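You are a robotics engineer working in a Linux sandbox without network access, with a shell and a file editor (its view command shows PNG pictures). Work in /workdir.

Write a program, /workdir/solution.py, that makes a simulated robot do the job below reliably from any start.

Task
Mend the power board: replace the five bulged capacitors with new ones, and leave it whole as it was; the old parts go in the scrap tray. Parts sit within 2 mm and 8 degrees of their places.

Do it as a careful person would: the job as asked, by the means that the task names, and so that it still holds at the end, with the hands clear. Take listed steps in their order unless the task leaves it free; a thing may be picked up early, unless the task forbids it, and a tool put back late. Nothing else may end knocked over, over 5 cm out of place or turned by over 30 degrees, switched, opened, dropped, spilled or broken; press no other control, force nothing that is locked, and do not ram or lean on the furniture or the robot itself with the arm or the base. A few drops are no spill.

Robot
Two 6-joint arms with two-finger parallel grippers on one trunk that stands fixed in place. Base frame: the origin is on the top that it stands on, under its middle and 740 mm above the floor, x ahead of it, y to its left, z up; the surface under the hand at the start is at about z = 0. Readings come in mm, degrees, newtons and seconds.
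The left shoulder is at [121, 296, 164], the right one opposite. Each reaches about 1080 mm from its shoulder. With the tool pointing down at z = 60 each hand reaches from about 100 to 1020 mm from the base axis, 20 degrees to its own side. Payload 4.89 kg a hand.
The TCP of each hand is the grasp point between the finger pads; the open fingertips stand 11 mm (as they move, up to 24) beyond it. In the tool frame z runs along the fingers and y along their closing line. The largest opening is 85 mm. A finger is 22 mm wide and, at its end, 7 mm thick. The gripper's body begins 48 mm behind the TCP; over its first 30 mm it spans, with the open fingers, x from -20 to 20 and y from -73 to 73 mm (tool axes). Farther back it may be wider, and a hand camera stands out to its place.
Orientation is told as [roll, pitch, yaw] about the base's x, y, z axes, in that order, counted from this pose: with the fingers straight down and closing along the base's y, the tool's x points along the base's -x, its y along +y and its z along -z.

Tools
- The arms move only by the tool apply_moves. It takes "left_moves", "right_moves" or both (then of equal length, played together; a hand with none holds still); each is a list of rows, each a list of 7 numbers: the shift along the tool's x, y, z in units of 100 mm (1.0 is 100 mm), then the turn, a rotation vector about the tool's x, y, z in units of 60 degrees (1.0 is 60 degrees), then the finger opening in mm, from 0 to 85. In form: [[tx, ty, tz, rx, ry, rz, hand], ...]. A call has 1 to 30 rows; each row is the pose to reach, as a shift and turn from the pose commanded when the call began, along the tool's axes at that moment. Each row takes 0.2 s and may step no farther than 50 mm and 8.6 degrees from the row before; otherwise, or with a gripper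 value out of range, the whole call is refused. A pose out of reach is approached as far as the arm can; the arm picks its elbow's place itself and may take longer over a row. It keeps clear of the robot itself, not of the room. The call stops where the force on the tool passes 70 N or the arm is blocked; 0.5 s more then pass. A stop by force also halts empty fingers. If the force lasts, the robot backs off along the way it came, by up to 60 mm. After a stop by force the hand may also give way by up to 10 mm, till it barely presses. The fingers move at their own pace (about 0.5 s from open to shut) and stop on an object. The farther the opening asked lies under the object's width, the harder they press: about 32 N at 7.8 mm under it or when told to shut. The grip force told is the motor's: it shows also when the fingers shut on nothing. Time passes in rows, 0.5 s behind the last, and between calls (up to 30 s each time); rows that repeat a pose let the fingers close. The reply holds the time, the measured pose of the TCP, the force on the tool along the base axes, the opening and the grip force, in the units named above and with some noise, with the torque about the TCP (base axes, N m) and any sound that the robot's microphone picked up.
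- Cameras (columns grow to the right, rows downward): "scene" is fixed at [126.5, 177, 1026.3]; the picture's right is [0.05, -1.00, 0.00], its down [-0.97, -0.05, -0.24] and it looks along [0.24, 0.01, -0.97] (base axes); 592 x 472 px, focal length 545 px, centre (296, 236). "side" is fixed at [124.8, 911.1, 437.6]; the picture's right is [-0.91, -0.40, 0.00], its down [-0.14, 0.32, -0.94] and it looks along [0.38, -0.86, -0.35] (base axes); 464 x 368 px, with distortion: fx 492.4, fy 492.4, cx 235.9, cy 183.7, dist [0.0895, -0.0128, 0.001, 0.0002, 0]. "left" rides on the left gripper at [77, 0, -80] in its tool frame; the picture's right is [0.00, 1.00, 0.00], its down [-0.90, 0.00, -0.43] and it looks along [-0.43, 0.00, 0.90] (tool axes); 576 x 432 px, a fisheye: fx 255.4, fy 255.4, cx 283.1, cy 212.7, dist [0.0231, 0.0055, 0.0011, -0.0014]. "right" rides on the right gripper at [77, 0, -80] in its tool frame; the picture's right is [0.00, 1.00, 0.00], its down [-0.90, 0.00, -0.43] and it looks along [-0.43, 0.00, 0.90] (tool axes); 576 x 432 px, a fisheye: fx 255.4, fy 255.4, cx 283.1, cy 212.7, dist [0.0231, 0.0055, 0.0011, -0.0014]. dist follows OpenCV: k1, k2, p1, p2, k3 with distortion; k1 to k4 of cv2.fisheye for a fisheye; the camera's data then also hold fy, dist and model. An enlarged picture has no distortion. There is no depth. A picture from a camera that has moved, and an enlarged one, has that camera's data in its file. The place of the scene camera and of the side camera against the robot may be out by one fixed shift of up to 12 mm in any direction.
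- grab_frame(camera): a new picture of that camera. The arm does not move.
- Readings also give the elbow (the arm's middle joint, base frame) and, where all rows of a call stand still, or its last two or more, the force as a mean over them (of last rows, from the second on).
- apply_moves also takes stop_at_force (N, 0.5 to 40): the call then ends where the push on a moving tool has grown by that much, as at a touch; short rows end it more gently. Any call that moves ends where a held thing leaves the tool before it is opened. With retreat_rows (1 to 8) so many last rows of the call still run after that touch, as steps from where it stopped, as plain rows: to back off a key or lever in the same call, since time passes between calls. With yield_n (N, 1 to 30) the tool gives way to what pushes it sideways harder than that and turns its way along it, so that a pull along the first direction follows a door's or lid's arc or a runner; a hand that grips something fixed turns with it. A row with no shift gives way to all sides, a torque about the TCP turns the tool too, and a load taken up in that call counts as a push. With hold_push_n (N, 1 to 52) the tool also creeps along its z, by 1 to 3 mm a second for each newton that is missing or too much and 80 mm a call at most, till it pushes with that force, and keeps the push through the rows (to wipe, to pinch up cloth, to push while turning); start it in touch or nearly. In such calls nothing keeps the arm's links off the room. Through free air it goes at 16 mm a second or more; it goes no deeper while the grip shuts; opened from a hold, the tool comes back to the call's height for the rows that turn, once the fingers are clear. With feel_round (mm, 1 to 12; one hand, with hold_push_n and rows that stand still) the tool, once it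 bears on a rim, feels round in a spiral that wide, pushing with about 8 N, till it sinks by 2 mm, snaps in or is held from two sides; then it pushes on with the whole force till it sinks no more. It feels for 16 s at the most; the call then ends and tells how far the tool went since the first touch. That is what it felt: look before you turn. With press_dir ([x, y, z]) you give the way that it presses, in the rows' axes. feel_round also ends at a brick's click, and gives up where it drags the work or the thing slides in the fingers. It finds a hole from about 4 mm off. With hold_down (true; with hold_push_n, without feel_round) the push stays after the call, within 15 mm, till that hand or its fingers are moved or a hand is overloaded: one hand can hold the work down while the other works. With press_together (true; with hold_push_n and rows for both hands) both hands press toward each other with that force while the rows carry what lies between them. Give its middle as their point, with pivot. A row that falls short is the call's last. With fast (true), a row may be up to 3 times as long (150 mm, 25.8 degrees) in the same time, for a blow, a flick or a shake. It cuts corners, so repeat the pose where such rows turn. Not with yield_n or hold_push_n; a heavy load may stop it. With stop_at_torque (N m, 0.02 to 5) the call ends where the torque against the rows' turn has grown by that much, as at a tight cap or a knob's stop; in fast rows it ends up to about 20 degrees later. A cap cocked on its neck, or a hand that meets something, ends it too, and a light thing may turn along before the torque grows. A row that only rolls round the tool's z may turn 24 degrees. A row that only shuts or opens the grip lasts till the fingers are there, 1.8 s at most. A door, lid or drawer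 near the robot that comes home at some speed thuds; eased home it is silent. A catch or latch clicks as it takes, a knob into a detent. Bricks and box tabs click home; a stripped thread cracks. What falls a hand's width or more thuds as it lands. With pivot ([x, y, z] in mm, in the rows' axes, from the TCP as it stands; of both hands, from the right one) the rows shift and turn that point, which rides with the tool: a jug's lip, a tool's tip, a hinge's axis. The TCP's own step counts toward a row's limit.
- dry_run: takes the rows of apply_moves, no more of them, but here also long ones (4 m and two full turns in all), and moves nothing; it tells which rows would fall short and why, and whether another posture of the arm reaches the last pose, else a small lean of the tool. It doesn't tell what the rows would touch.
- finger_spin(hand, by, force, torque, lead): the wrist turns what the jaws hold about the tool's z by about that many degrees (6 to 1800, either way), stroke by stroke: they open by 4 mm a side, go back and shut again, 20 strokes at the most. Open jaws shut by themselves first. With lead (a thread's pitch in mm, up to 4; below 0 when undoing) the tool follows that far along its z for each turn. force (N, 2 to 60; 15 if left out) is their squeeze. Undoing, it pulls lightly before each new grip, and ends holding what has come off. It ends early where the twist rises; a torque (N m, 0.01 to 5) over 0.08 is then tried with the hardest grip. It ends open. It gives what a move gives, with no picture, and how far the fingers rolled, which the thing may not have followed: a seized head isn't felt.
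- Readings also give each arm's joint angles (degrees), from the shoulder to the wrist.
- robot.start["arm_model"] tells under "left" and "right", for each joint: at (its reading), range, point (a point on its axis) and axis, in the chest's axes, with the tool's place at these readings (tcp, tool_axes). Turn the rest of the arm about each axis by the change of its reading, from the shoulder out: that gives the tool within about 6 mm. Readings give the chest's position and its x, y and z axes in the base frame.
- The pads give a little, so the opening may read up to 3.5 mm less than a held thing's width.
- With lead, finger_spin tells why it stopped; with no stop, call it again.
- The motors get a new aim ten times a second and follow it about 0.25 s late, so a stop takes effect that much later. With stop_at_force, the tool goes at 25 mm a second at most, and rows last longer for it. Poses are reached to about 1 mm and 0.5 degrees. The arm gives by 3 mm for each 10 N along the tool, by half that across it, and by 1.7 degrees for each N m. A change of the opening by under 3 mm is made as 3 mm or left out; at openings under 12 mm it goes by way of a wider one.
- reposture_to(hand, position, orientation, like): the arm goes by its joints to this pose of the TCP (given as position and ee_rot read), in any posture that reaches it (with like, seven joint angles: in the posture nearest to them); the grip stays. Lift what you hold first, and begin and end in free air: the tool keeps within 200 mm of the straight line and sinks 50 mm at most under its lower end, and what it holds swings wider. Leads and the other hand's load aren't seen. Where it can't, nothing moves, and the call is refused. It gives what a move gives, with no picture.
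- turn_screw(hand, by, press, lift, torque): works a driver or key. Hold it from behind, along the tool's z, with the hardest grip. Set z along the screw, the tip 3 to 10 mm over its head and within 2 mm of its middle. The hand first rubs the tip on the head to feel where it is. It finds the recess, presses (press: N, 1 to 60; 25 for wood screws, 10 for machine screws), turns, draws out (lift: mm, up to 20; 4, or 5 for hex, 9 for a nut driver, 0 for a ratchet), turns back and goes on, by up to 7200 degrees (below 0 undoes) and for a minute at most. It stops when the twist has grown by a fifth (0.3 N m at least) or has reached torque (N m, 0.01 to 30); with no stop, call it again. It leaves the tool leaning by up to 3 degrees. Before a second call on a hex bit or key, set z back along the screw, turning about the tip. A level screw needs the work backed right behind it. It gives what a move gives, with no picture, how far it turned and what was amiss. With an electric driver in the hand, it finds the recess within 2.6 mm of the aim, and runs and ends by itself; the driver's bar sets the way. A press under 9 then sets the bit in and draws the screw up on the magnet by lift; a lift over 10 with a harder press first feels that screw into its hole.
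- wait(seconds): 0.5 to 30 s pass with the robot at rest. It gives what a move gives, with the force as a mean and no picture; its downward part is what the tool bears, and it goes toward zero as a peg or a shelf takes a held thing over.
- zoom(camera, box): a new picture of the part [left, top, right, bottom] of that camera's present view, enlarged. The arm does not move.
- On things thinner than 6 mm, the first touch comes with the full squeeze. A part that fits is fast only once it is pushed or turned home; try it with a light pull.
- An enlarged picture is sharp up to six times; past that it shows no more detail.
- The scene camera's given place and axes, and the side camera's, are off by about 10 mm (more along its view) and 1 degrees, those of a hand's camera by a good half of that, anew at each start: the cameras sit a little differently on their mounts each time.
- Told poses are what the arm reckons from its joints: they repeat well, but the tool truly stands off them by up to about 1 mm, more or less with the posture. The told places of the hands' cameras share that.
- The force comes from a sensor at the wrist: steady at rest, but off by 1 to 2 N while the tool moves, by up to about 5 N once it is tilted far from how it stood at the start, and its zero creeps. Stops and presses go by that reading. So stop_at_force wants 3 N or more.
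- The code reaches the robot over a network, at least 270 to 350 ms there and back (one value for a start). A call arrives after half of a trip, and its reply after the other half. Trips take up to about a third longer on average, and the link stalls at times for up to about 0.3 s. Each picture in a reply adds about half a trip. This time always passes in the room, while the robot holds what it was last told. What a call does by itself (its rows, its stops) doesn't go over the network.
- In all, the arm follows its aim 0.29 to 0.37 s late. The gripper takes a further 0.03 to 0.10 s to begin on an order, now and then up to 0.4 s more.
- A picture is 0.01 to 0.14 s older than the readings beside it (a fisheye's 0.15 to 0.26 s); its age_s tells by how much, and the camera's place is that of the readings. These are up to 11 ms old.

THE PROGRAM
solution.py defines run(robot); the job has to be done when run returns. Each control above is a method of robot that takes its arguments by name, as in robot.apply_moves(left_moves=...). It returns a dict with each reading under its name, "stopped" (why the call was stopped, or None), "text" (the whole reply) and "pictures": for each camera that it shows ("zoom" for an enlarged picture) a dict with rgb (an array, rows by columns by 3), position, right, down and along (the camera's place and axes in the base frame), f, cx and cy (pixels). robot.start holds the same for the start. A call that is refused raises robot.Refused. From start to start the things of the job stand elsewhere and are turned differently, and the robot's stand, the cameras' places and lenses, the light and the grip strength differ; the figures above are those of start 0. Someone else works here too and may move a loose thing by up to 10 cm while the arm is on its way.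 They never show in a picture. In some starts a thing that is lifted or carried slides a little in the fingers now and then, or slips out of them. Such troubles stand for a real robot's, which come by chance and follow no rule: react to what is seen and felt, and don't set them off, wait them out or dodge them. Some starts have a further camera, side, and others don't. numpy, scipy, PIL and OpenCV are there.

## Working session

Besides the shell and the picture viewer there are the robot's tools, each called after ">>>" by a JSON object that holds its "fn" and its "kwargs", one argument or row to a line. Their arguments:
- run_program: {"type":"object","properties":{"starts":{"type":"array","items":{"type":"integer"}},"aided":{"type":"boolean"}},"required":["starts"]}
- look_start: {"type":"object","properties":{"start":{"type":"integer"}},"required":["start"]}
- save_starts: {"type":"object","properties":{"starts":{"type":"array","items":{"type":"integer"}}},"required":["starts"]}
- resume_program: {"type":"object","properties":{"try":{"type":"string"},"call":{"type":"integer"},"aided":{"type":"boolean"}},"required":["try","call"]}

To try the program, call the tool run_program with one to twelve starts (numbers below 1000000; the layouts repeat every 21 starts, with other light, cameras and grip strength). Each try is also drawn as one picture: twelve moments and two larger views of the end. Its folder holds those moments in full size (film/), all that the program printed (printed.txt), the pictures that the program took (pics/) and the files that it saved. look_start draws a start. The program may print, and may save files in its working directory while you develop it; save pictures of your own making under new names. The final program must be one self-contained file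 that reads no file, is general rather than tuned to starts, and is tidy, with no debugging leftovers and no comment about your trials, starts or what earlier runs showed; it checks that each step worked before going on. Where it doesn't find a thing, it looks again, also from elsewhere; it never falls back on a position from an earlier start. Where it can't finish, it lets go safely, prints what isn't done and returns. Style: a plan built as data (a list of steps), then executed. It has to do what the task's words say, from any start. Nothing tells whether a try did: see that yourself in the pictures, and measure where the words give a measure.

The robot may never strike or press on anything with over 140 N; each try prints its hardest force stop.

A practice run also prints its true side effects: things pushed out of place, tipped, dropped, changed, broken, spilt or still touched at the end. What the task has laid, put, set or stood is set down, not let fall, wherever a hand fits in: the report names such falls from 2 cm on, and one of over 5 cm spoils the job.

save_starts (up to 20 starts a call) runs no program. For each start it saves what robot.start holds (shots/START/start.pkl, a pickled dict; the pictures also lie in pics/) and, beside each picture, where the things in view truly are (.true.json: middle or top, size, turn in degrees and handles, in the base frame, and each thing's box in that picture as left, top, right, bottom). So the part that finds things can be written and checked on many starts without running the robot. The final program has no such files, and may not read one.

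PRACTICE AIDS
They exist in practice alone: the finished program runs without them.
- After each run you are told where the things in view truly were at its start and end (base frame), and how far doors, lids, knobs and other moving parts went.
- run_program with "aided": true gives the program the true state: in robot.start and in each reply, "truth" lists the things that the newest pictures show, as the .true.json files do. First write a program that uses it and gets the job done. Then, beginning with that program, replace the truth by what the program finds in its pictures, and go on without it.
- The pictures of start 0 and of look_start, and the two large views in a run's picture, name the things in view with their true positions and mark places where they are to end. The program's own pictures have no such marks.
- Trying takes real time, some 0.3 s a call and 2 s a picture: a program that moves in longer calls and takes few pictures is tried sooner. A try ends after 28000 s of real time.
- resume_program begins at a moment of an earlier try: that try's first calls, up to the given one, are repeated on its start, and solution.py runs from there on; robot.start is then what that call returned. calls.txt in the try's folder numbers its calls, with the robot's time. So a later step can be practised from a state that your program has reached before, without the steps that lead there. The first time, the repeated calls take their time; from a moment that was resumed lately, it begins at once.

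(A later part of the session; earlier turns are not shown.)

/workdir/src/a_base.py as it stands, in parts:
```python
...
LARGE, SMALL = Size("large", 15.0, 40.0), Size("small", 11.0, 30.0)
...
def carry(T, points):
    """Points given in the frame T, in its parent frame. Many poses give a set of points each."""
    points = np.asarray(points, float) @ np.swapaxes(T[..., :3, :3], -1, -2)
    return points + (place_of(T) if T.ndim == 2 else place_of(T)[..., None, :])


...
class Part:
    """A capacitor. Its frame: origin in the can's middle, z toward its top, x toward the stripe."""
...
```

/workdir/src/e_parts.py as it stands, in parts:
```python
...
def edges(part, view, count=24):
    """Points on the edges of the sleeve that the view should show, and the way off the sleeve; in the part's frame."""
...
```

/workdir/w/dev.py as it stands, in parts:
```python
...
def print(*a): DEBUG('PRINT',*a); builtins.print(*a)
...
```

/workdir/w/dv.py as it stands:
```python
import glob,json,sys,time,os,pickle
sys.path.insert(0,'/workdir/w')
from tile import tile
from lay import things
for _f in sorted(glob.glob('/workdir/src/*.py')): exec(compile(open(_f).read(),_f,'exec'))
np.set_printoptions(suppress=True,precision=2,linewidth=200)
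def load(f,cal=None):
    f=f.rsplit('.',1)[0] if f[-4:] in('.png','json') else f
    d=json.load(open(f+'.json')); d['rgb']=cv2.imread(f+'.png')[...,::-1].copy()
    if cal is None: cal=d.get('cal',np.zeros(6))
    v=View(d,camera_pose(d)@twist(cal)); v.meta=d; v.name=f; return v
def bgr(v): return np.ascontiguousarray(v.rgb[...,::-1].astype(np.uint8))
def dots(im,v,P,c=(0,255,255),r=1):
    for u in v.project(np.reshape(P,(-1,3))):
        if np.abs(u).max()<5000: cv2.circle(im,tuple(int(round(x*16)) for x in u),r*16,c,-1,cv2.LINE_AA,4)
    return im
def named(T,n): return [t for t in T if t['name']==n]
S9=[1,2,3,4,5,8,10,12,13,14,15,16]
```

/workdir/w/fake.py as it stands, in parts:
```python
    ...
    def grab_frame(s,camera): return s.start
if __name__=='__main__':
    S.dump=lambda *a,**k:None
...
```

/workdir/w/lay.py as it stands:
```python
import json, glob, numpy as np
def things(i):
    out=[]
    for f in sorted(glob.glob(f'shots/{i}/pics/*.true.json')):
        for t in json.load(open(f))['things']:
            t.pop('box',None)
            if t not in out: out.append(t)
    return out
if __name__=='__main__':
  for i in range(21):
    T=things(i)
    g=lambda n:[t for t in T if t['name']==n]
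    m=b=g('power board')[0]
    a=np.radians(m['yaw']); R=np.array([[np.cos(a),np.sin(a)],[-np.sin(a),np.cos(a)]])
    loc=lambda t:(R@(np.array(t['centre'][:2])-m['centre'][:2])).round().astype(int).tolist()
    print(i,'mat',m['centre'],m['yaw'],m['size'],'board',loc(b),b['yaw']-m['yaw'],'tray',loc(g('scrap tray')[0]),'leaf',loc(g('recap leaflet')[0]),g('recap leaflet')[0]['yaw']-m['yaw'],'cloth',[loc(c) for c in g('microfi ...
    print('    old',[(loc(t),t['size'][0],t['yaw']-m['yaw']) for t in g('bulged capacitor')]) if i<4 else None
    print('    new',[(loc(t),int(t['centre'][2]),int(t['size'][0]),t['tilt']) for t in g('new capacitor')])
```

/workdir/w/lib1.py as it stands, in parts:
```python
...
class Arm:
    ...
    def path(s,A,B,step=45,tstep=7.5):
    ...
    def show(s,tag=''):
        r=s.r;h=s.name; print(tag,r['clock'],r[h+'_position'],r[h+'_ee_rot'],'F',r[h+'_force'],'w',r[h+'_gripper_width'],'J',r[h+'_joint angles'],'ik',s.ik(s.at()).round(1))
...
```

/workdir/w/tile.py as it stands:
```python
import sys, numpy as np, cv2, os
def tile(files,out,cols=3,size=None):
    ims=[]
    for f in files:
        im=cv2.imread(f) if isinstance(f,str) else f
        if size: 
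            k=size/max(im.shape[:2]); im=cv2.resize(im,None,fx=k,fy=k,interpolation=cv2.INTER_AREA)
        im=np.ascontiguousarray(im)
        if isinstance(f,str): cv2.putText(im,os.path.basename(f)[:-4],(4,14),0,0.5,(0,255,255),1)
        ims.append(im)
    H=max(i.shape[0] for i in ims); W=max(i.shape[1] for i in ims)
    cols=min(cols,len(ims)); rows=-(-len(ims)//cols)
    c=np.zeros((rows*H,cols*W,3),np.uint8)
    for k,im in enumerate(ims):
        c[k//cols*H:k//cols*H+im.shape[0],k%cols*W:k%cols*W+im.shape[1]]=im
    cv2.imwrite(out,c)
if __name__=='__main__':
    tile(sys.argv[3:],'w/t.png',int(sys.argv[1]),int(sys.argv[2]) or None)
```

>>> {"fn": "run_program", "kwargs": {
  "starts": [7],
  "aided": true
}}

```text
start 7: the program ran to its end; ended at 733 s after 447 calls; force stops 0; side effects: none; picture: runs/010_start7/film.png
truly, at the start (base frame, mm): new capacitor middle [454.0, 188.0, 19.0], turned -6.0 degrees; new capacitor middle [187.0, 202.0, 15.0], turned -19.0 degrees; new capacitor middle [409.0, 374.0, 11.0], turned 128.0 degrees; new capacitor middle [259.0, 325.0, 15.0], turned -118.0 degrees; new capacitor middle [324.0, 351.0, 15.0], turned 165.0 degrees; bulged capacitor middle [382.0, 58.0, 35.0], turned -90.0 degrees; bulged capacitor middle [322.0, 58.0, 35.0], turned -90.0 degrees; bulged capacitor middle [390.0, -2.0, 30.0], turned -90.0 degrees; bulged capacitor middle [342.0, -2.0, 30.0], turned -90.0 degrees; bulged capacitor middle [312.0, -48.0, 30.0], turned -90.0 degrees; scrap top [350.0, -186.0, 8.0], turned -90.0 degrees; recap leaflet middle [619.0, -60.0, 133.0], turned -91.0 degrees; power board middle [350.0, 36.0, 37.0], turned -90.0 degrees; scrap tray middle [350.0, -186.0, 17.0], turned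 -90.0 degrees; recap kit mat middle [350.0, 36.0, 6.0], turned -90.0 degrees; microfibre cloth middle [335.0, 512.0, 15.0], its own corners [[419.0, 480.0, 9.0], [357.0, 535.0, 1.0], [215.0, 560.0, 1.0], [357.0, 409.0, 1.0]], 26% lying open
truly, at the end (base frame, mm): new capacitor middle [322.0, 59.0, 35.0], turned -90.0 degrees; new capacitor middle [382.0, 59.0, 35.0], turned -90.0 degrees; new capacitor middle [409.0, 374.0, 11.0], turned 128.0 degrees; new capacitor middle [259.0, 325.0, 15.0], turned -43.0 degrees; new capacitor middle [323.0, 211.0, 23.0], turned -165.0 degrees; bulged capacitor middle [347.0, -161.0, 23.0], turned 2.0 degrees; bulged capacitor middle [412.0, -164.0, 23.0], turned 151.0 degrees; bulged capacitor middle [300.0, -178.0, 19.0], turned -120.0 degrees; bulged capacitor middle [387.0, -200.0, 19.0], turned -120.0 degrees; bulged capacitor middle [343.0, -209.0, 19.0], turned 176.0 degrees; scrap top [350.0, -186.0, 8.0], turned -90.0 degrees; power board middle [350.0, 36.0, 37.0], turned -90.0 degrees; recap kit mat middle [350.0, 36.0, 6.0], turned -90.0 degrees; microfibre cloth middle [335.0, 512.0, 15.0], its own corners [[419.0, 480.0, 9.0], [357.0, 535.0, 1.0], [215.0, 560.0, 1.0], [357.0, 409.0, 1.0]], 26% lying open; recap leaflet middle [619.0, -60.0, 133.0], turned -91.0 degrees; scrap tray middle [350.0, -186.0, 17.0], turned -90.0 degrees
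fit a new C2: a part is not where it was
fit a new C3: the part met something on its way down
fit a new C3: a part is not where it was
fit a new C3: a part is not where it was
fit a new C3: the part does not come to stand
Not done: fit a new C3
END clock 733.1 cpu 69 calls 447 pics 103
```

```bash
cd /workdir && cut -c1-190 runs/010_start7/log.txt | head -170
```

```text
[    0 c0 p-1] STEP make room
[    1 c4 p-1] STEP find the board
[   33 c19 p4] adjust [348.94  36.34  -0.    -0.08   0.02 -90.23] [ 2.78 -3.67 -1.49 -0.38  0.18  0.45] [7, 6, 9, 10]
[   33 c19 p4] STEP find the holders
[   41 c22 p5] holder [  36.12 -103.93   -0.16] 0.53
[   41 c22 p5] holder [-175.25   53.43    0.17] 0.92
[   41 c22 p5] holder [-175.42  -27.18    0.08] 0.88
[   41 c22 p5] holder [-249.26  -61.14    0.08] 0.88
[   41 c22 p5] holder [-250.49    2.69    0.16] 0.86
[   41 c22 p5] holder [-249.44   68.15    0.23] 0.89
[   41 c22 p5] STEP find the new parts
[   45 c25 p6] spots [[456. 189.  15.] [186. 196.  15.] [261. 325.  15.] [326. 348.  15.] [411. 372.  15.]]
[   56 c34 p9] found <new large [183.6 202.9  14.6] tilt 90.3 hd 160 sc 0.89> [(0.89, 'l')]
[   56 c34 p9] spots [[456. 189.  15.] [261. 325.  15.] [326. 348.  15.] [411. 372.  15.]]
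[   73 c43 p12] found <new small [259.7 327.   14.4] tilt 91.4 hd 47 sc 0.87> [(0.87, 's'), (0.09, 's')]
[   73 c43 p12] spots [[456. 189.  15.] [326. 348.  15.] [411. 372.  15.]]
[   86 c52 p15] found <new small [325.5 351.2  14.1] tilt 90.1 hd 3 sc 0.87> [(0.87, 's'), (0.29, 's')]
[   86 c52 p15] spots [[456. 189.  15.] [411. 372.  15.]]
[  100 c61 p18] found <new small [410.4 375.9  10.4] tilt 93.8 hd 39 sc 0.71> [(0.71, 's')]
[  100 c61 p18] spots [[456. 189.  15.]]
[  114 c70 p21] found <new large [453.1 185.8  18. ] tilt 90.9 hd -96 sc 0.94> [(0.94, 'l')]
[  114 c70 p21] STEP put the old C5 in the tray
[  114 c71 p21] take <old small [310.6 -47.5  33.1] tilt 0.1 hd 28 sc 0.00> cost 3.76 opening 34.00 slant 34.97 lean 35.00 roll -0.00 refused 0
[  121 c73 p22] confirm <old small [311.1 -48.   33. ] tilt 0.2 hd -35 sc 0.80> [-0.43  0.54 -0.08 -0.15 -0.1   0.22] [0.94 0.79 0.07 0.   0.06]
[  126 c75 p22] grip 21.60 22.00 27.00 [0.4, 1.4, 1.7]
[  126 c76 p22]    heard: pop
[  128 c76 p22] pulled heard: pop [-0.1, 0.1, -0.8]
[  133 c80 p23] tray [ 221.55    1.1     0.      0.      0.   -179.77] 0
[  133 c81 p23] set_down <old small [ 337.2 -209.2   22.7] tilt 73.6 hd -90 sc 0.80> cost 10.53 body 14.86 fingers 5.60 slant 38.50
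[  138 c83 p24] held <old small [-3.7 -1.6 25. ] tilt 142.8 hd -180 sc 0.86> [ 5.27 -1.6  -2.32  0.18  2.12  0.88] [0.9  0.79 0.01 0.   0.29]
[  140 c84 p24] down None [-1.07  0.51  1.27  0.19  0.02 -0.07] -1.66 [0.5, -0.4, 0.2]
[  144 c86 p24] STEP put the old C4 in the tray
[  144 c87 p24] take <old small [340.8  -1.6  33. ] tilt 0.1 hd 28 sc 0.00> cost 4.10 opening 34.00 slant 34.93 lean 35.00 roll -0.00 refused 0
[  152 c89 p25] confirm <old small [341.4  -1.7  32.5] tilt 0.6 hd 16 sc 0.72> [-0.61  0.13 -0.5   0.13 -0.48 -0.36] [0.97 0.63 0.07 0.   0.03]
[  156 c91 p25] grip 22.10 22.00 26.80 [0.0, -1.5, 1.2]
[  156 c92 p25]    heard: pop
[  158 c92 p25] pulled heard: pop [-0.3, -0.9, -0.3]
[  164 c96 p26] tray [223.76   0.58   0.     0.    -0.    -0.42] 1092
[  164 c97 p26] set_down <old small [ 384.5 -199.8   22.7] tilt 73.4 hd -30 sc 0.72> cost 10.11 body 11.69 fingers 5.80 slant 37.80
[  168 c99 p27] held <old small [-2.2 -0.6 24.1] tilt 147.2 hd 179 sc 0.84> [ 3.58 -0.61 -2.03 -0.27 -2.74 -1.96] [0.78 0.73 0.09 0.   0.24]
[  171 c100 p27] down None [-1.03 -0.11  0.77 -0.1   0.16 -0.1 ] -1.26 [1.2, 0.7, -0.8]
[  174 c102 p27] STEP put the old C3 in the tray
[  174 c103 p27] take <old small [388.8  -1.8  33. ] tilt 0.1 hd 28 sc 0.00> cost 4.43 opening 34.00 slant 34.93 lean 35.00 roll -0.00 refused 0
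[  181 c105 p28] confirm <old small [389.5  -1.7  32.7] tilt 0.7 hd 4 sc 0.71> [-0.63 -0.11 -0.28  0.01 -0.61 -0.14] [0.98 0.6  0.07 0.   0.04]
[  186 c107 p28] grip 22.10 22.00 26.60 [-0.1, -2.4, 2.8]
[  186 c108 p28]    heard: pop
[  187 c108 p28] pulled heard: pop [0.6, 0.2, 0.0]
[  192 c112 p29] tray [223.61   0.02   0.     0.    -0.    -0.23] 1712
[  192 c113 p29] set_down <old small [ 300.2 -174.9   22.9] tilt 73.5 hd -30 sc 0.71> cost 10.62 body 11.78 fingers 5.24 slant 37.80
[  197 c115 p30] held <old small [-1.7 -0.3 21.5] tilt 145.6 hd -180 sc 0.77> [ 2.17 -0.31 -0.84 -0.13 -1.24  1.1 ] [0.83 0.77 0.03 0.   0.26]
[  200 c116 p30] down None [-0.64  0.01  1.    0.23 -0.24  0.01] -1.18 [1.1, 1.4, -1.1]
[  203 c118 p30] STEP put the old C2 in the tray
[  203 c119 p30] take <old large [321.1  58.5  38. ] tilt 0.1 hd 28 sc 0.00> cost 3.95 opening 42.00 slant 34.93 lean 35.00 roll -0.00 refused 0
[  209 c121 p31] confirm <old large [321.2  58.5  37.6] tilt 0.3 hd -18 sc 0.81> [ 0.07 -0.17 -0.44  0.21 -0.12  0.13] [0.97 0.76 0.06 0.   0.02]
[  214 c123 p31] grip 29.60 30.00 26.10 [-0.4, -2.6, 1.9]
[  214 c124 p31]    heard: pop
[  216 c124 p31] pulled heard: pop [-0.2, -0.3, 0.0]
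[  221 c128 p32] tray [223.87   0.99   0.     0.    -0.   179.73] 1976
[  221 c129 p32] set_down <old large [ 409.2 -164.1   28. ] tilt 73.8 hd -120 sc 0.81> cost 22.02 body 11.93 fingers 4.70 slant 38.50
[  227 c131 p33] held <old large [-1.4 -1.8 23.8] tilt 149.7 hd -178 sc 0.73> [   3.36   -1.81   -1.38    7.62    0.49 -173.7 ] [0.77 0.87 0.   0.   0.03]
[  230 c132 p33] down None [-0.61  0.69  1.    0.06 -0.19 -0.02] -1.15 [0.2, -0.9, 0.7]
[  234 c134 p33] STEP put the old C1 in the tray
[  234 c135 p33] take <old large [381.1  58.2  37.9] tilt 0.1 hd 28 sc 0.00> cost 4.59 opening 42.00 slant 34.92 lean 35.00 roll 0.00 refused 0
[  242 c137 p34] confirm <old large [381.3  58.5  37.7] tilt 0.5 hd 5 sc 0.81> [ 0.3  -0.21 -0.27  0.46  0.01  0.01] [0.99 0.75 0.06 0.   0.  ]
[  247 c139 p34] grip 29.60 30.00 26.90 [1.2, -3.2, 1.1]
[  247 c140 p34]    heard: pop
[  249 c140 p34] pulled heard: pop [0.0, -0.9, -0.6]
[  254 c144 p35] tray [221.06  -0.3    0.     0.     0.    -0.25] 3960
[  254 c145 p35] set_down <old large [ 348.  -160.7   28.1] tilt 73.9 hd 90 sc 0.81> cost 15.93 body 18.37 fingers 9.50 slant 38.50
[  260 c147 p36] held <old large [-0.8  0.6 22.1] tilt 148.1 hd -179 sc 0.85> [  2.66   0.55   0.06   0.83  -3.43 -19.66] [0.88 0.82 0.01 0.   0.  ]
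[  263 c148 p36] down None [-0.91  0.34  0.98 -0.08  0.09 -0.08] -1.34 [-0.4, 1.8, -1.0]
[  266 c150 p36] STEP fit a new C1
[  266 c151 p36] take <new large [183.6 202.9  14.6] tilt 90.3 hd 160 sc 0.89> cost 35.93 opening 42.00 slant 35.28 lean 55.00 roll 0.00 refused 0
[  272 c153 p37] confirm <new large [184.  202.8  14.3] tilt 89.9 hd 160 sc 0.64> [-0.33 -0.   -0.38  0.1   0.34 -0.88] [0.99 0.42 0.   0.   0.  ]
[  277 c155 p37] grip 29.60 30.00 26.70 [0.2, -0.2, 2.1]
[  278 c157 p37] set_down <new large [288.9 285.9  31. ] tilt 0.1 hd 28 sc 0.64> cost 18.47 body 18.61 fingers 6.60 slant 54.46
[  283 c159 p38] held <new large [ 1.6 -0.9 18.7] tilt 125.1 hd 0 sc 0.84> [-0.67 -0.95 -0.99 -0.11 -0.43 -1.46] [0.6 0.8 0.  0.  0. ]
[  286 c160 p38] down None [-0.67 -0.17  0.17  0.1  -0.19  0.08] -0.65 [0.3, 0.1, 1.0]
[  289 c163 p39] confirm <new large [289.1 285.6  30.4] tilt 0.4 hd 65 sc 0.85> [ 0.07  0.23  0.09 -0.2   0.01  0.14] [1.   0.72 0.   0.   0.  ]
[  289 c164 p39] take <new large [289.1 285.6  30.4] tilt 0.4 hd 65 sc 0.85> cost 4.41 opening 42.00 slant 0.43 lean 0.00 roll 0.01 refused 0
[  299 c166 p40] confirm <new large [289.6 286.2  30.5] tilt 0.5 hd 109 sc 0.67> [-0.09  0.79  0.11  0.18 -0.33 -0.02] [0.94 0.5  0.   0.   0.  ]
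[  303 c168 p40] grip 29.10 30.00 26.50 [0.7, -0.4, -0.1]
[  313 c172 p41] socket C1 [-0.62  0.08  0.  ] 0.92
[  313 c173 p42] held <new large [ 1.4 -1.5 23.8] tilt 179.8 hd -97 sc 0.93> [-1.14 -1.53  0.53  0.14 -0.27 -0.16] [0.98 0.91 0.   0.   0.  ]
[  316 c174 p42] hover [ 0.42  0.39 -0.42 -0.22 -0.06 -0.02] [0.2, -0.3, -0.7]
[  316 c175 p43] held <new large [ 1.6 -1.1 23.8] tilt 179.7 hd -97 sc 0.87> [-0.16  0.42 -0.06  0.11  0.01  0.13] [0.95 0.84 0.   0.   0.  ]
[  319 c176 p43] hover [ 0.44 -0.03 -0.08  0.18  0.03  0.11] [0.1, 0.2, -0.7]
[  320 c177 p43] press 7.00 [ 0.24 -0.46  7.02  0.08  0.03  0.11] [1.4, 0.0, 0.3] 
[  322 c178 p43] press 6.00 [ 0.24 -0.34  6.82 -0.12  0.03  0.11] [2.9, 0.3, 1.6] 
[  323 c179 p43] press 5.00 [ 0.34 -0.36  5.52  0.08  0.03  0.11] [1.6, 0.4, 1.9] 
[  325 c180 p43] press 4.00 [ 0.38 -0.24  5.32 -0.12 -0.07  0.11] [2.8, 0.6, 2.0] 
[  326 c181 p43] press 3.00 [ 0.34 -0.06  4.72  0.08  0.03  0.11] [0.9, 0.1, 4.0] 
[  328 c182 p43] press 2.00 [ 0.38  0.06  4.72 -0.12 -0.07  0.11] [2.6, 0.3, 4.7] 
[  329 c183 p43] press 1.00 [ 0.38  0.05  4.32 -0.12 -0.07  0.11] [2.4, -0.1, 6.3] 
[  331 c184 p43] press 0.00 [ 0.64 -0.16  3.92  0.08  0.03  0.11] [0.3, -0.7, 8.9] 
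[  332 c185 p43] press -1.00 [ 0.56 -0.1   3.83 -0.02 -0.27  0.11] [1.0, 1.2, 11.4] 
[  334 c186 p43] press -2.00 [ 0.58 -0.1   3.72 -0.02 -0.07  0.11] [1.0, -1.5, 14.1] 
[  335 c187 p43] press -3.00 [ 0.58 -0.    3.72 -0.02 -0.07  0.11] [1.0, -1.3, 14.2] 
[  337 c188 p43] press -4.00 [ 0.44 -0.15  2.02 -0.12  0.03  0.11] [1.0, -1.3, 13.2] 
[  337 c189 p43]    heard: snap
[  338 c189 p43] press -5.00 [ 0.38 -0.55 -0.48 -0.12 -0.07  0.11] [0.6, -2.1, 10.4] heard: snap
[  343 c193 p44] confirm <new large [380.6  58.3  37.6] tilt 1.9 hd 90 sc 0.90> [ 0.01 -0.16 -0.37 -0.08  1.89  0.6 ] [0.94 0.93 0.   0.   0.  ]
[  343 c193 p44] STEP fit a new C2
[  343 c194 p44] take <new large [453.1 185.8  18. ] tilt 90.9 hd -96 sc 0.94> cost 41.57 opening 42.00 slant 35.86 lean 55.00 roll 0.00 refused 0
[  351 c196 p45] confirm <new large [460.1 184.7  18.3] tilt 97.2 hd -81 sc 0.09> [ -7.06  -0.52   0.24  -9.94 -13.57  30.45] [0.4  0.71 0.5  0.   0.03]
[  351 c196 p45] PRINT fit a new C2: a part is not where it was
[  353 c197 p45] STEP fit a new C2
[  357 c200 p46] spots [[ 316. -111.   15.] [ 465.  159.   15.]]
[  368 c209 p49] found <new large [464.  158.   18.1] tilt 90.3 hd -78 sc 0.97> [(0.97, 'l')]
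[  368 c210 p49] take <new large [464.  158.   18.1] tilt 90.3 hd -78 sc 0.97> cost 34.75 opening 42.00 slant 35.26 lean 55.00 roll 0.00 refused 0
[  374 c212 p50] confirm <new large [464.  158.6  18.3] tilt 89.9 hd -78 sc 0.92> [-0.18 -0.17 -0.58  0.28 -0.25  2.72] [1.   0.82 0.   0.   0.06]
[  380 c214 p50] grip 29.10 30.00 26.80 [0.3, 0.3, 0.0]
[  381 c216 p50] set_down <new large [403.1 211.4  31. ] tilt 0.1 hd 28 sc 0.92> cost 18.11 body 25.10 fingers 18.00 slant 54.66
[  387 c218 p51] held <new large [-7.8 -0.2 21.9] tilt 125.0 hd 0 sc 0.96> [ 0.93 -0.2   0.86 -0.09 -0.28  4.25] [0.64 0.95 0.   0.   0.  ]
[  390 c219 p51] down None [-0.05 -0.77  0.6  -0.3  -0.05  0.04] -0.39 [-0.9, -0.4, 3.8]
[  393 c222 p52] confirm <new large [403.5 212.   30.9] tilt 0.1 hd -82 sc 0.90> [-0.15 -0.19  0.26  0.16  0.26  0.13] [1.  0.8 0.  0.  0. ]
[  393 c223 p52] take <new large [403.5 212.   30.9] tilt 0.1 hd -82 sc 0.90> cost 1.97 opening 42.00 slant 0.12 lean 0.00 roll 0.00 refused 0
[  399 c225 p53] confirm <new large [403.7 211.6  30.7] tilt 0.3 hd 65 sc 0.96> [ 0.43  0.13 -0.2  -0.14 -0.37 -0.43] [0.98 0.96 0.   0.   0.  ]
[  404 c227 p53] grip 29.10 30.00 26.90 [-0.2, 0.0, -0.3]
[  412 c230 p54] socket C2 [-0.75 -0.05  0.  ] 0.93
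[  412 c231 p55] held <new large [ 1.  -1.5 24.2] tilt 179.5 hd -148 sc 0.91> [-0.47 -1.47 -0.09 -0.07  0.08  0.16] [0.98 0.87 0.   0.   0.  ]
[  415 c232 p55] hover [ 0.35 -0.03  0.35  0.06 -0.06  0.16] [-0.2, 0.1, -0.7]
[  415 c233 p56] held <new large [ 1.1 -1.2 24.3] tilt 179.5 hd -154 sc 0.86> [-0.06  0.23 -0.03 -0.07 -0.01 -0.1 ] [0.95 0.81 0.   0.   0.  ]
[  418 c234 p56] hover [ 0.51 -0.46 -0.08  0.13 -0.05  0.05] [-0.6, 0.1, -0.9]
[  419 c235 p56] press 7.00 [-0.39 -0.76  7.32  0.13 -0.05  0.05] [-0.8, -0.3, -0.9] 
[  421 c236 p56] press 6.00 [-0.29 -0.32  6.52  0.23 -0.05  0.05] [-1.2, 0.1, 0.3] 
[  422 c237 p56] press 5.00 [-0.39 -0.22  5.92  0.23 -0.05  0.05] [-0.7, 0.1, 1.1] 
[  424 c238 p56] press 4.00 [-0.29 -0.26  5.42  0.13 -0.05  0.05] [-0.5, -0.2, 2.1] 
[  425 c239 p56] press 3.00 [-0.19 -0.36  4.92  0.13 -0.05  0.05] [-1.0, -0.1, 3.9] 
[  427 c240 p56] press 2.00 [-0.09 -0.36  4.72  0.13 -0.05  0.05] [-0.7, -0.3, 4.8] 
[  428 c241 p56] press 1.00 [ 0.01 -0.32  4.12  0.23 -0.05  0.05] [-1.3, -0.7, 7.0] 
[  430 c242 p56] press 0.00 [ 0.11 -0.32  3.02  0.23 -0.05  0.05] [-1.5, -0.4, 7.9] 
[  431 c243 p56] press -1.00 [ 0.21 -0.32  2.62  0.23 -0.05  0.05] [-2.2, -1.1, 9.2] 
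[  433 c244 p56] press -2.00 [ 0.21 -0.25  2.51 -0.07 -0.05  0.05] [0.1, -0.5, 9.4] 
[  434 c245 p56] press -3.00 [ 0.31 -0.46  1.92  0.13 -0.05  0.05] [-1.6, -1.7, 11.2] 
[  434 c246 p56]    heard: snap
[  436 c246 p56] press -4.00 [ 0.55 -0.35 -0.48 -0.07 -0.15  0.05] [1.4, -0.2, 8.0] heard: snap
[  440 c250 p57] confirm <new large [320.5  58.9  37.7] tilt 0.3 hd 71 sc 0.92> [ 0.45 -0.18 -0.34  0.04  0.26  0.15] [0.94 0.95 0.   0.   0.  ]
[  440 c250 p57] STEP fit a new C3
[  440 c251 p57]    right hand would fall short: row 13, 14, 15, 16, 17, 18, 19, 20, 21 (row 13: joint 6 at its end (1 is at the shoulder); short by 8.0 mm and 143.0 degrees; another posture
[  440 c252 p57] take <new small [325.5 351.2  14.1] tilt 90.1 hd 3 sc 0.87> cost 60.10 opening 34.00 slant 0.06 lean 90.00 roll 0.00 refused 1
[  448 c254 p58] confirm <new small [325.6 351.   13.8] tilt 90.8 hd 4 sc 0.67> [-0.2  -0.25  0.11  0.73  0.08 15.34] [0.83 0.69 0.   0.23 1.  ]
[  452 c256 p58] grip 21.60 22.00 26.70 [0.3, 0.5, -0.5]
[  454 c258 p58] set_down <new small [239.9 266.8  14.8] tilt 90.5 hd 0 sc 0.67> cost 5.79 body 17.60 fingers 3.41 slant 0.00
[  457 c260 p59] held <new small [-5.9  0.1 17.6] tilt 97.5 hd -179 sc 0.77> [  1.46   0.13   1.69 -11.86  -2.87 171.92] [0.89 0.54 0.   0.09 0.78]
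[  460 c261 p59] down None [-0.19 -0.25  0.8   0.02 -0.18  0.28] -0.82 [-0.5, 1.0, -0.3]
[  463 c264 p60] confirm <new small [237.5 266.1  14. ] tilt 91.0 hd 2 sc 0.83> [  0.41   0.01  -2.49  -2.85   1.17 164.95] [0.97 0.77 0.   0.2  1.  ]
[  463 c265 p60]    right hand would fall short: row 25, 26, 27, 28, 29 (row 25: joint 6 at its end (1 is at the shoulder); short by 2.0 mm and 53.0 degrees; another posture of the arm reach
[  463 c266 p60] take <new small [237.5 266.1  14. ] tilt 91.0 hd 2 sc 0.83> cost 48.73 opening 34.00 slant 56.02 lean 35.00 roll 0.00 refused 1
[  468 c268 p61] confirm <new small [236.7 266.4  13.6] tilt 89.8 hd 1 sc 0.98> [ 0.4  -0.29 -0.85 -1.15 -0.74 -4.99] [0.99 0.82 0.   0.   0.46]
[  472 c270 p61] grip 21.60 22.00 26.70 [0.8, 3.3, -0.5]
[  474 c272 p61] set_down <new small [288.8 285.9  26. ] tilt 0.1 hd 28 sc 0.98> cost 17.63 body 14.43 fingers 5.36 slant 33.72
[  480 c274 p62] held <new small [-1.3 -0.7 18.4] tilt 133.2 hd 180 sc 0.64> [  -4.2    -0.65    1.5   -18.17    2.16 -157.51] [0.87 0.53 0.   0.   0.04]
[  480 c275 p62]   stopped: stopped in row 8 (right hand): the force on the tool changed by as much as was asked; the commanded pose now lies on the row's line, as far along as the tool got
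[  482 c275 p62] down stopped in row 8 (right hand): the force on the tool changed by as much as was asked; the commanded pose now lies on the row's line, as far along as the tool got [-3.22
[  482 c275 p62] PRINT fit a new C3: the part met something on its way down
[  484 c276 p62] STEP fit a new C3
[  484 c277 p62] set_down <new small [239.9 266.8  14.8] tilt 89.8 hd -30 sc 0.64> cost 12.61 body 10.51 fingers 0.64 slant 43.00
[  489 c279 p63] held <new small [-5.3 -0.8 25.9] tilt 129.4 hd -180 sc 0.76> [ 8.17 -0.08 -2.16  0.4   3.85 -1.39] [0.79 0.77 0.02 0.   0.17]
[  489 c280 p63]   stopped: stopped in row 7 (right hand): the force on the tool changed by as much as was asked; the commanded pose now lies on the row's line, as far along as the tool got
[  492 c280 p63] down stopped in row 7 (right hand): the force on the tool changed by as much as was asked; the commanded pose now lies on the row's line, as far along as the tool got [ 0.99
[  496 c283 p64] confirm <new small [243.  265.6  15.3] tilt 90.7 hd -30 sc 1.03> [ -0.22   0.35   3.93   0.01   1.4  165.  ] [0.95 0.85 0.   0.   1.  ]
[  496 c284 p64] take <new small [243.  265.6  15.3] tilt 90.7 hd -30 sc 1.03> cost 40.51 opening 34.00 slant 35.67 lean 55.00 roll -0.00 refused 0
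[  504 c286 p65] confirm <new small [243.3 266.2  14.8] tilt 89.9 hd -30 sc 1.04> [ 0.7  -0.48 -0.09 -0.76  0.24  4.27] [1.   0.85 0.   0.   0.43]
[  508 c288 p65] grip 21.60 22.00 26.60 [0.3, 1.6, -1.1]
[  510 c290 p65] set_down <new small [352.7 286.8  26. ] tilt 0.1 hd 28 sc 1.04> cost 18.23 body 13.05 fingers 5.44 slant 54.15
[  515 c292 p66] held <new small [ 0.4 -0.7 23.8] tilt 131.6 hd -2 sc 0.94> [-1.28 -0.68 -0.56  0.93  5.82 -1.96] [0.65 0.5  0.28 0.   0.2 ]
[  515 c293 p66]   stopped: stopped in row 6 (right hand): the force on the tool changed by as much as was asked; the commanded pose now lies on the row's line, as far along as the tool got
[  517 c293 p66] down stopped in row 6 (right hand): the force on the tool changed by as much as was asked; the commanded pose now lies on the row's line, as far along as the tool got [ 2.61
[  520 c296 p67] confirm <new small [355.  289.4  29.6] tilt 3.2 hd -161 sc 0.03> [  1.76  -2.91   0.05  -2.69  -2.27 -75.82] [0.16 0.04 0.   0.   0.  ]
```

```bash
cd /workdir && cat > w/show.py <<'E'
# usage: show.py RUN COLS SIZE n n n   : tiles pictures with the prior (red) and the refit (yellow)
from dv import *
SZ={'large':LARGE,'small':SMALL}
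def get(run,n): return load(glob.glob(f'/workdir/runs/{run}/d{int(n):03d}_*.png')[0])
def prior(v):
    p=v.meta.get('part'); return p and Part(SZ[p[0]],p[1],np.array(p[2]))
if __name__=='__main__':
    run=sys.argv[1]; ims=[]
    for n in sys.argv[4:]:
        if ':' in n: run,n=n.split(':')
        v=get(run,n); im=bgr(v); p=prior(v)
        if p: dots(im,v,carry(p.at,edges(p,v,12)[0]),(0,0,255))
        cv2.putText(im,run[4:]+' '+os.path.basename(v.name),(5,20),0,.7,(0,255,255),2); ims.append(im)
    tile(ims,'/workdir/w/t.png',int(sys.argv[2]),int(sys.argv[3]))
E
python3 w/show.py 010_start7 4 360 24 38 42 43 44 58 59 61 62 65 66 67; grep short runs/010_start7/calls.txt | head -3; python3 -c "
import pickle; d=pickle.load(open('shots/7/start.pkl','rb')); print(d['arm_model']['right']['range'], d['arm_model']['right']['at'])"
```

```text
[[-170.0, 170.0], [-95.0, 112.0], [0.0, 0.0], [2.0, 164.0], [-66.0, 273.0], [-170.0, 170.0], [-175.0, 175.0]] [22.19, 14.06, 0.0, 84.76, 98.83, 90.01, 22.18]
```

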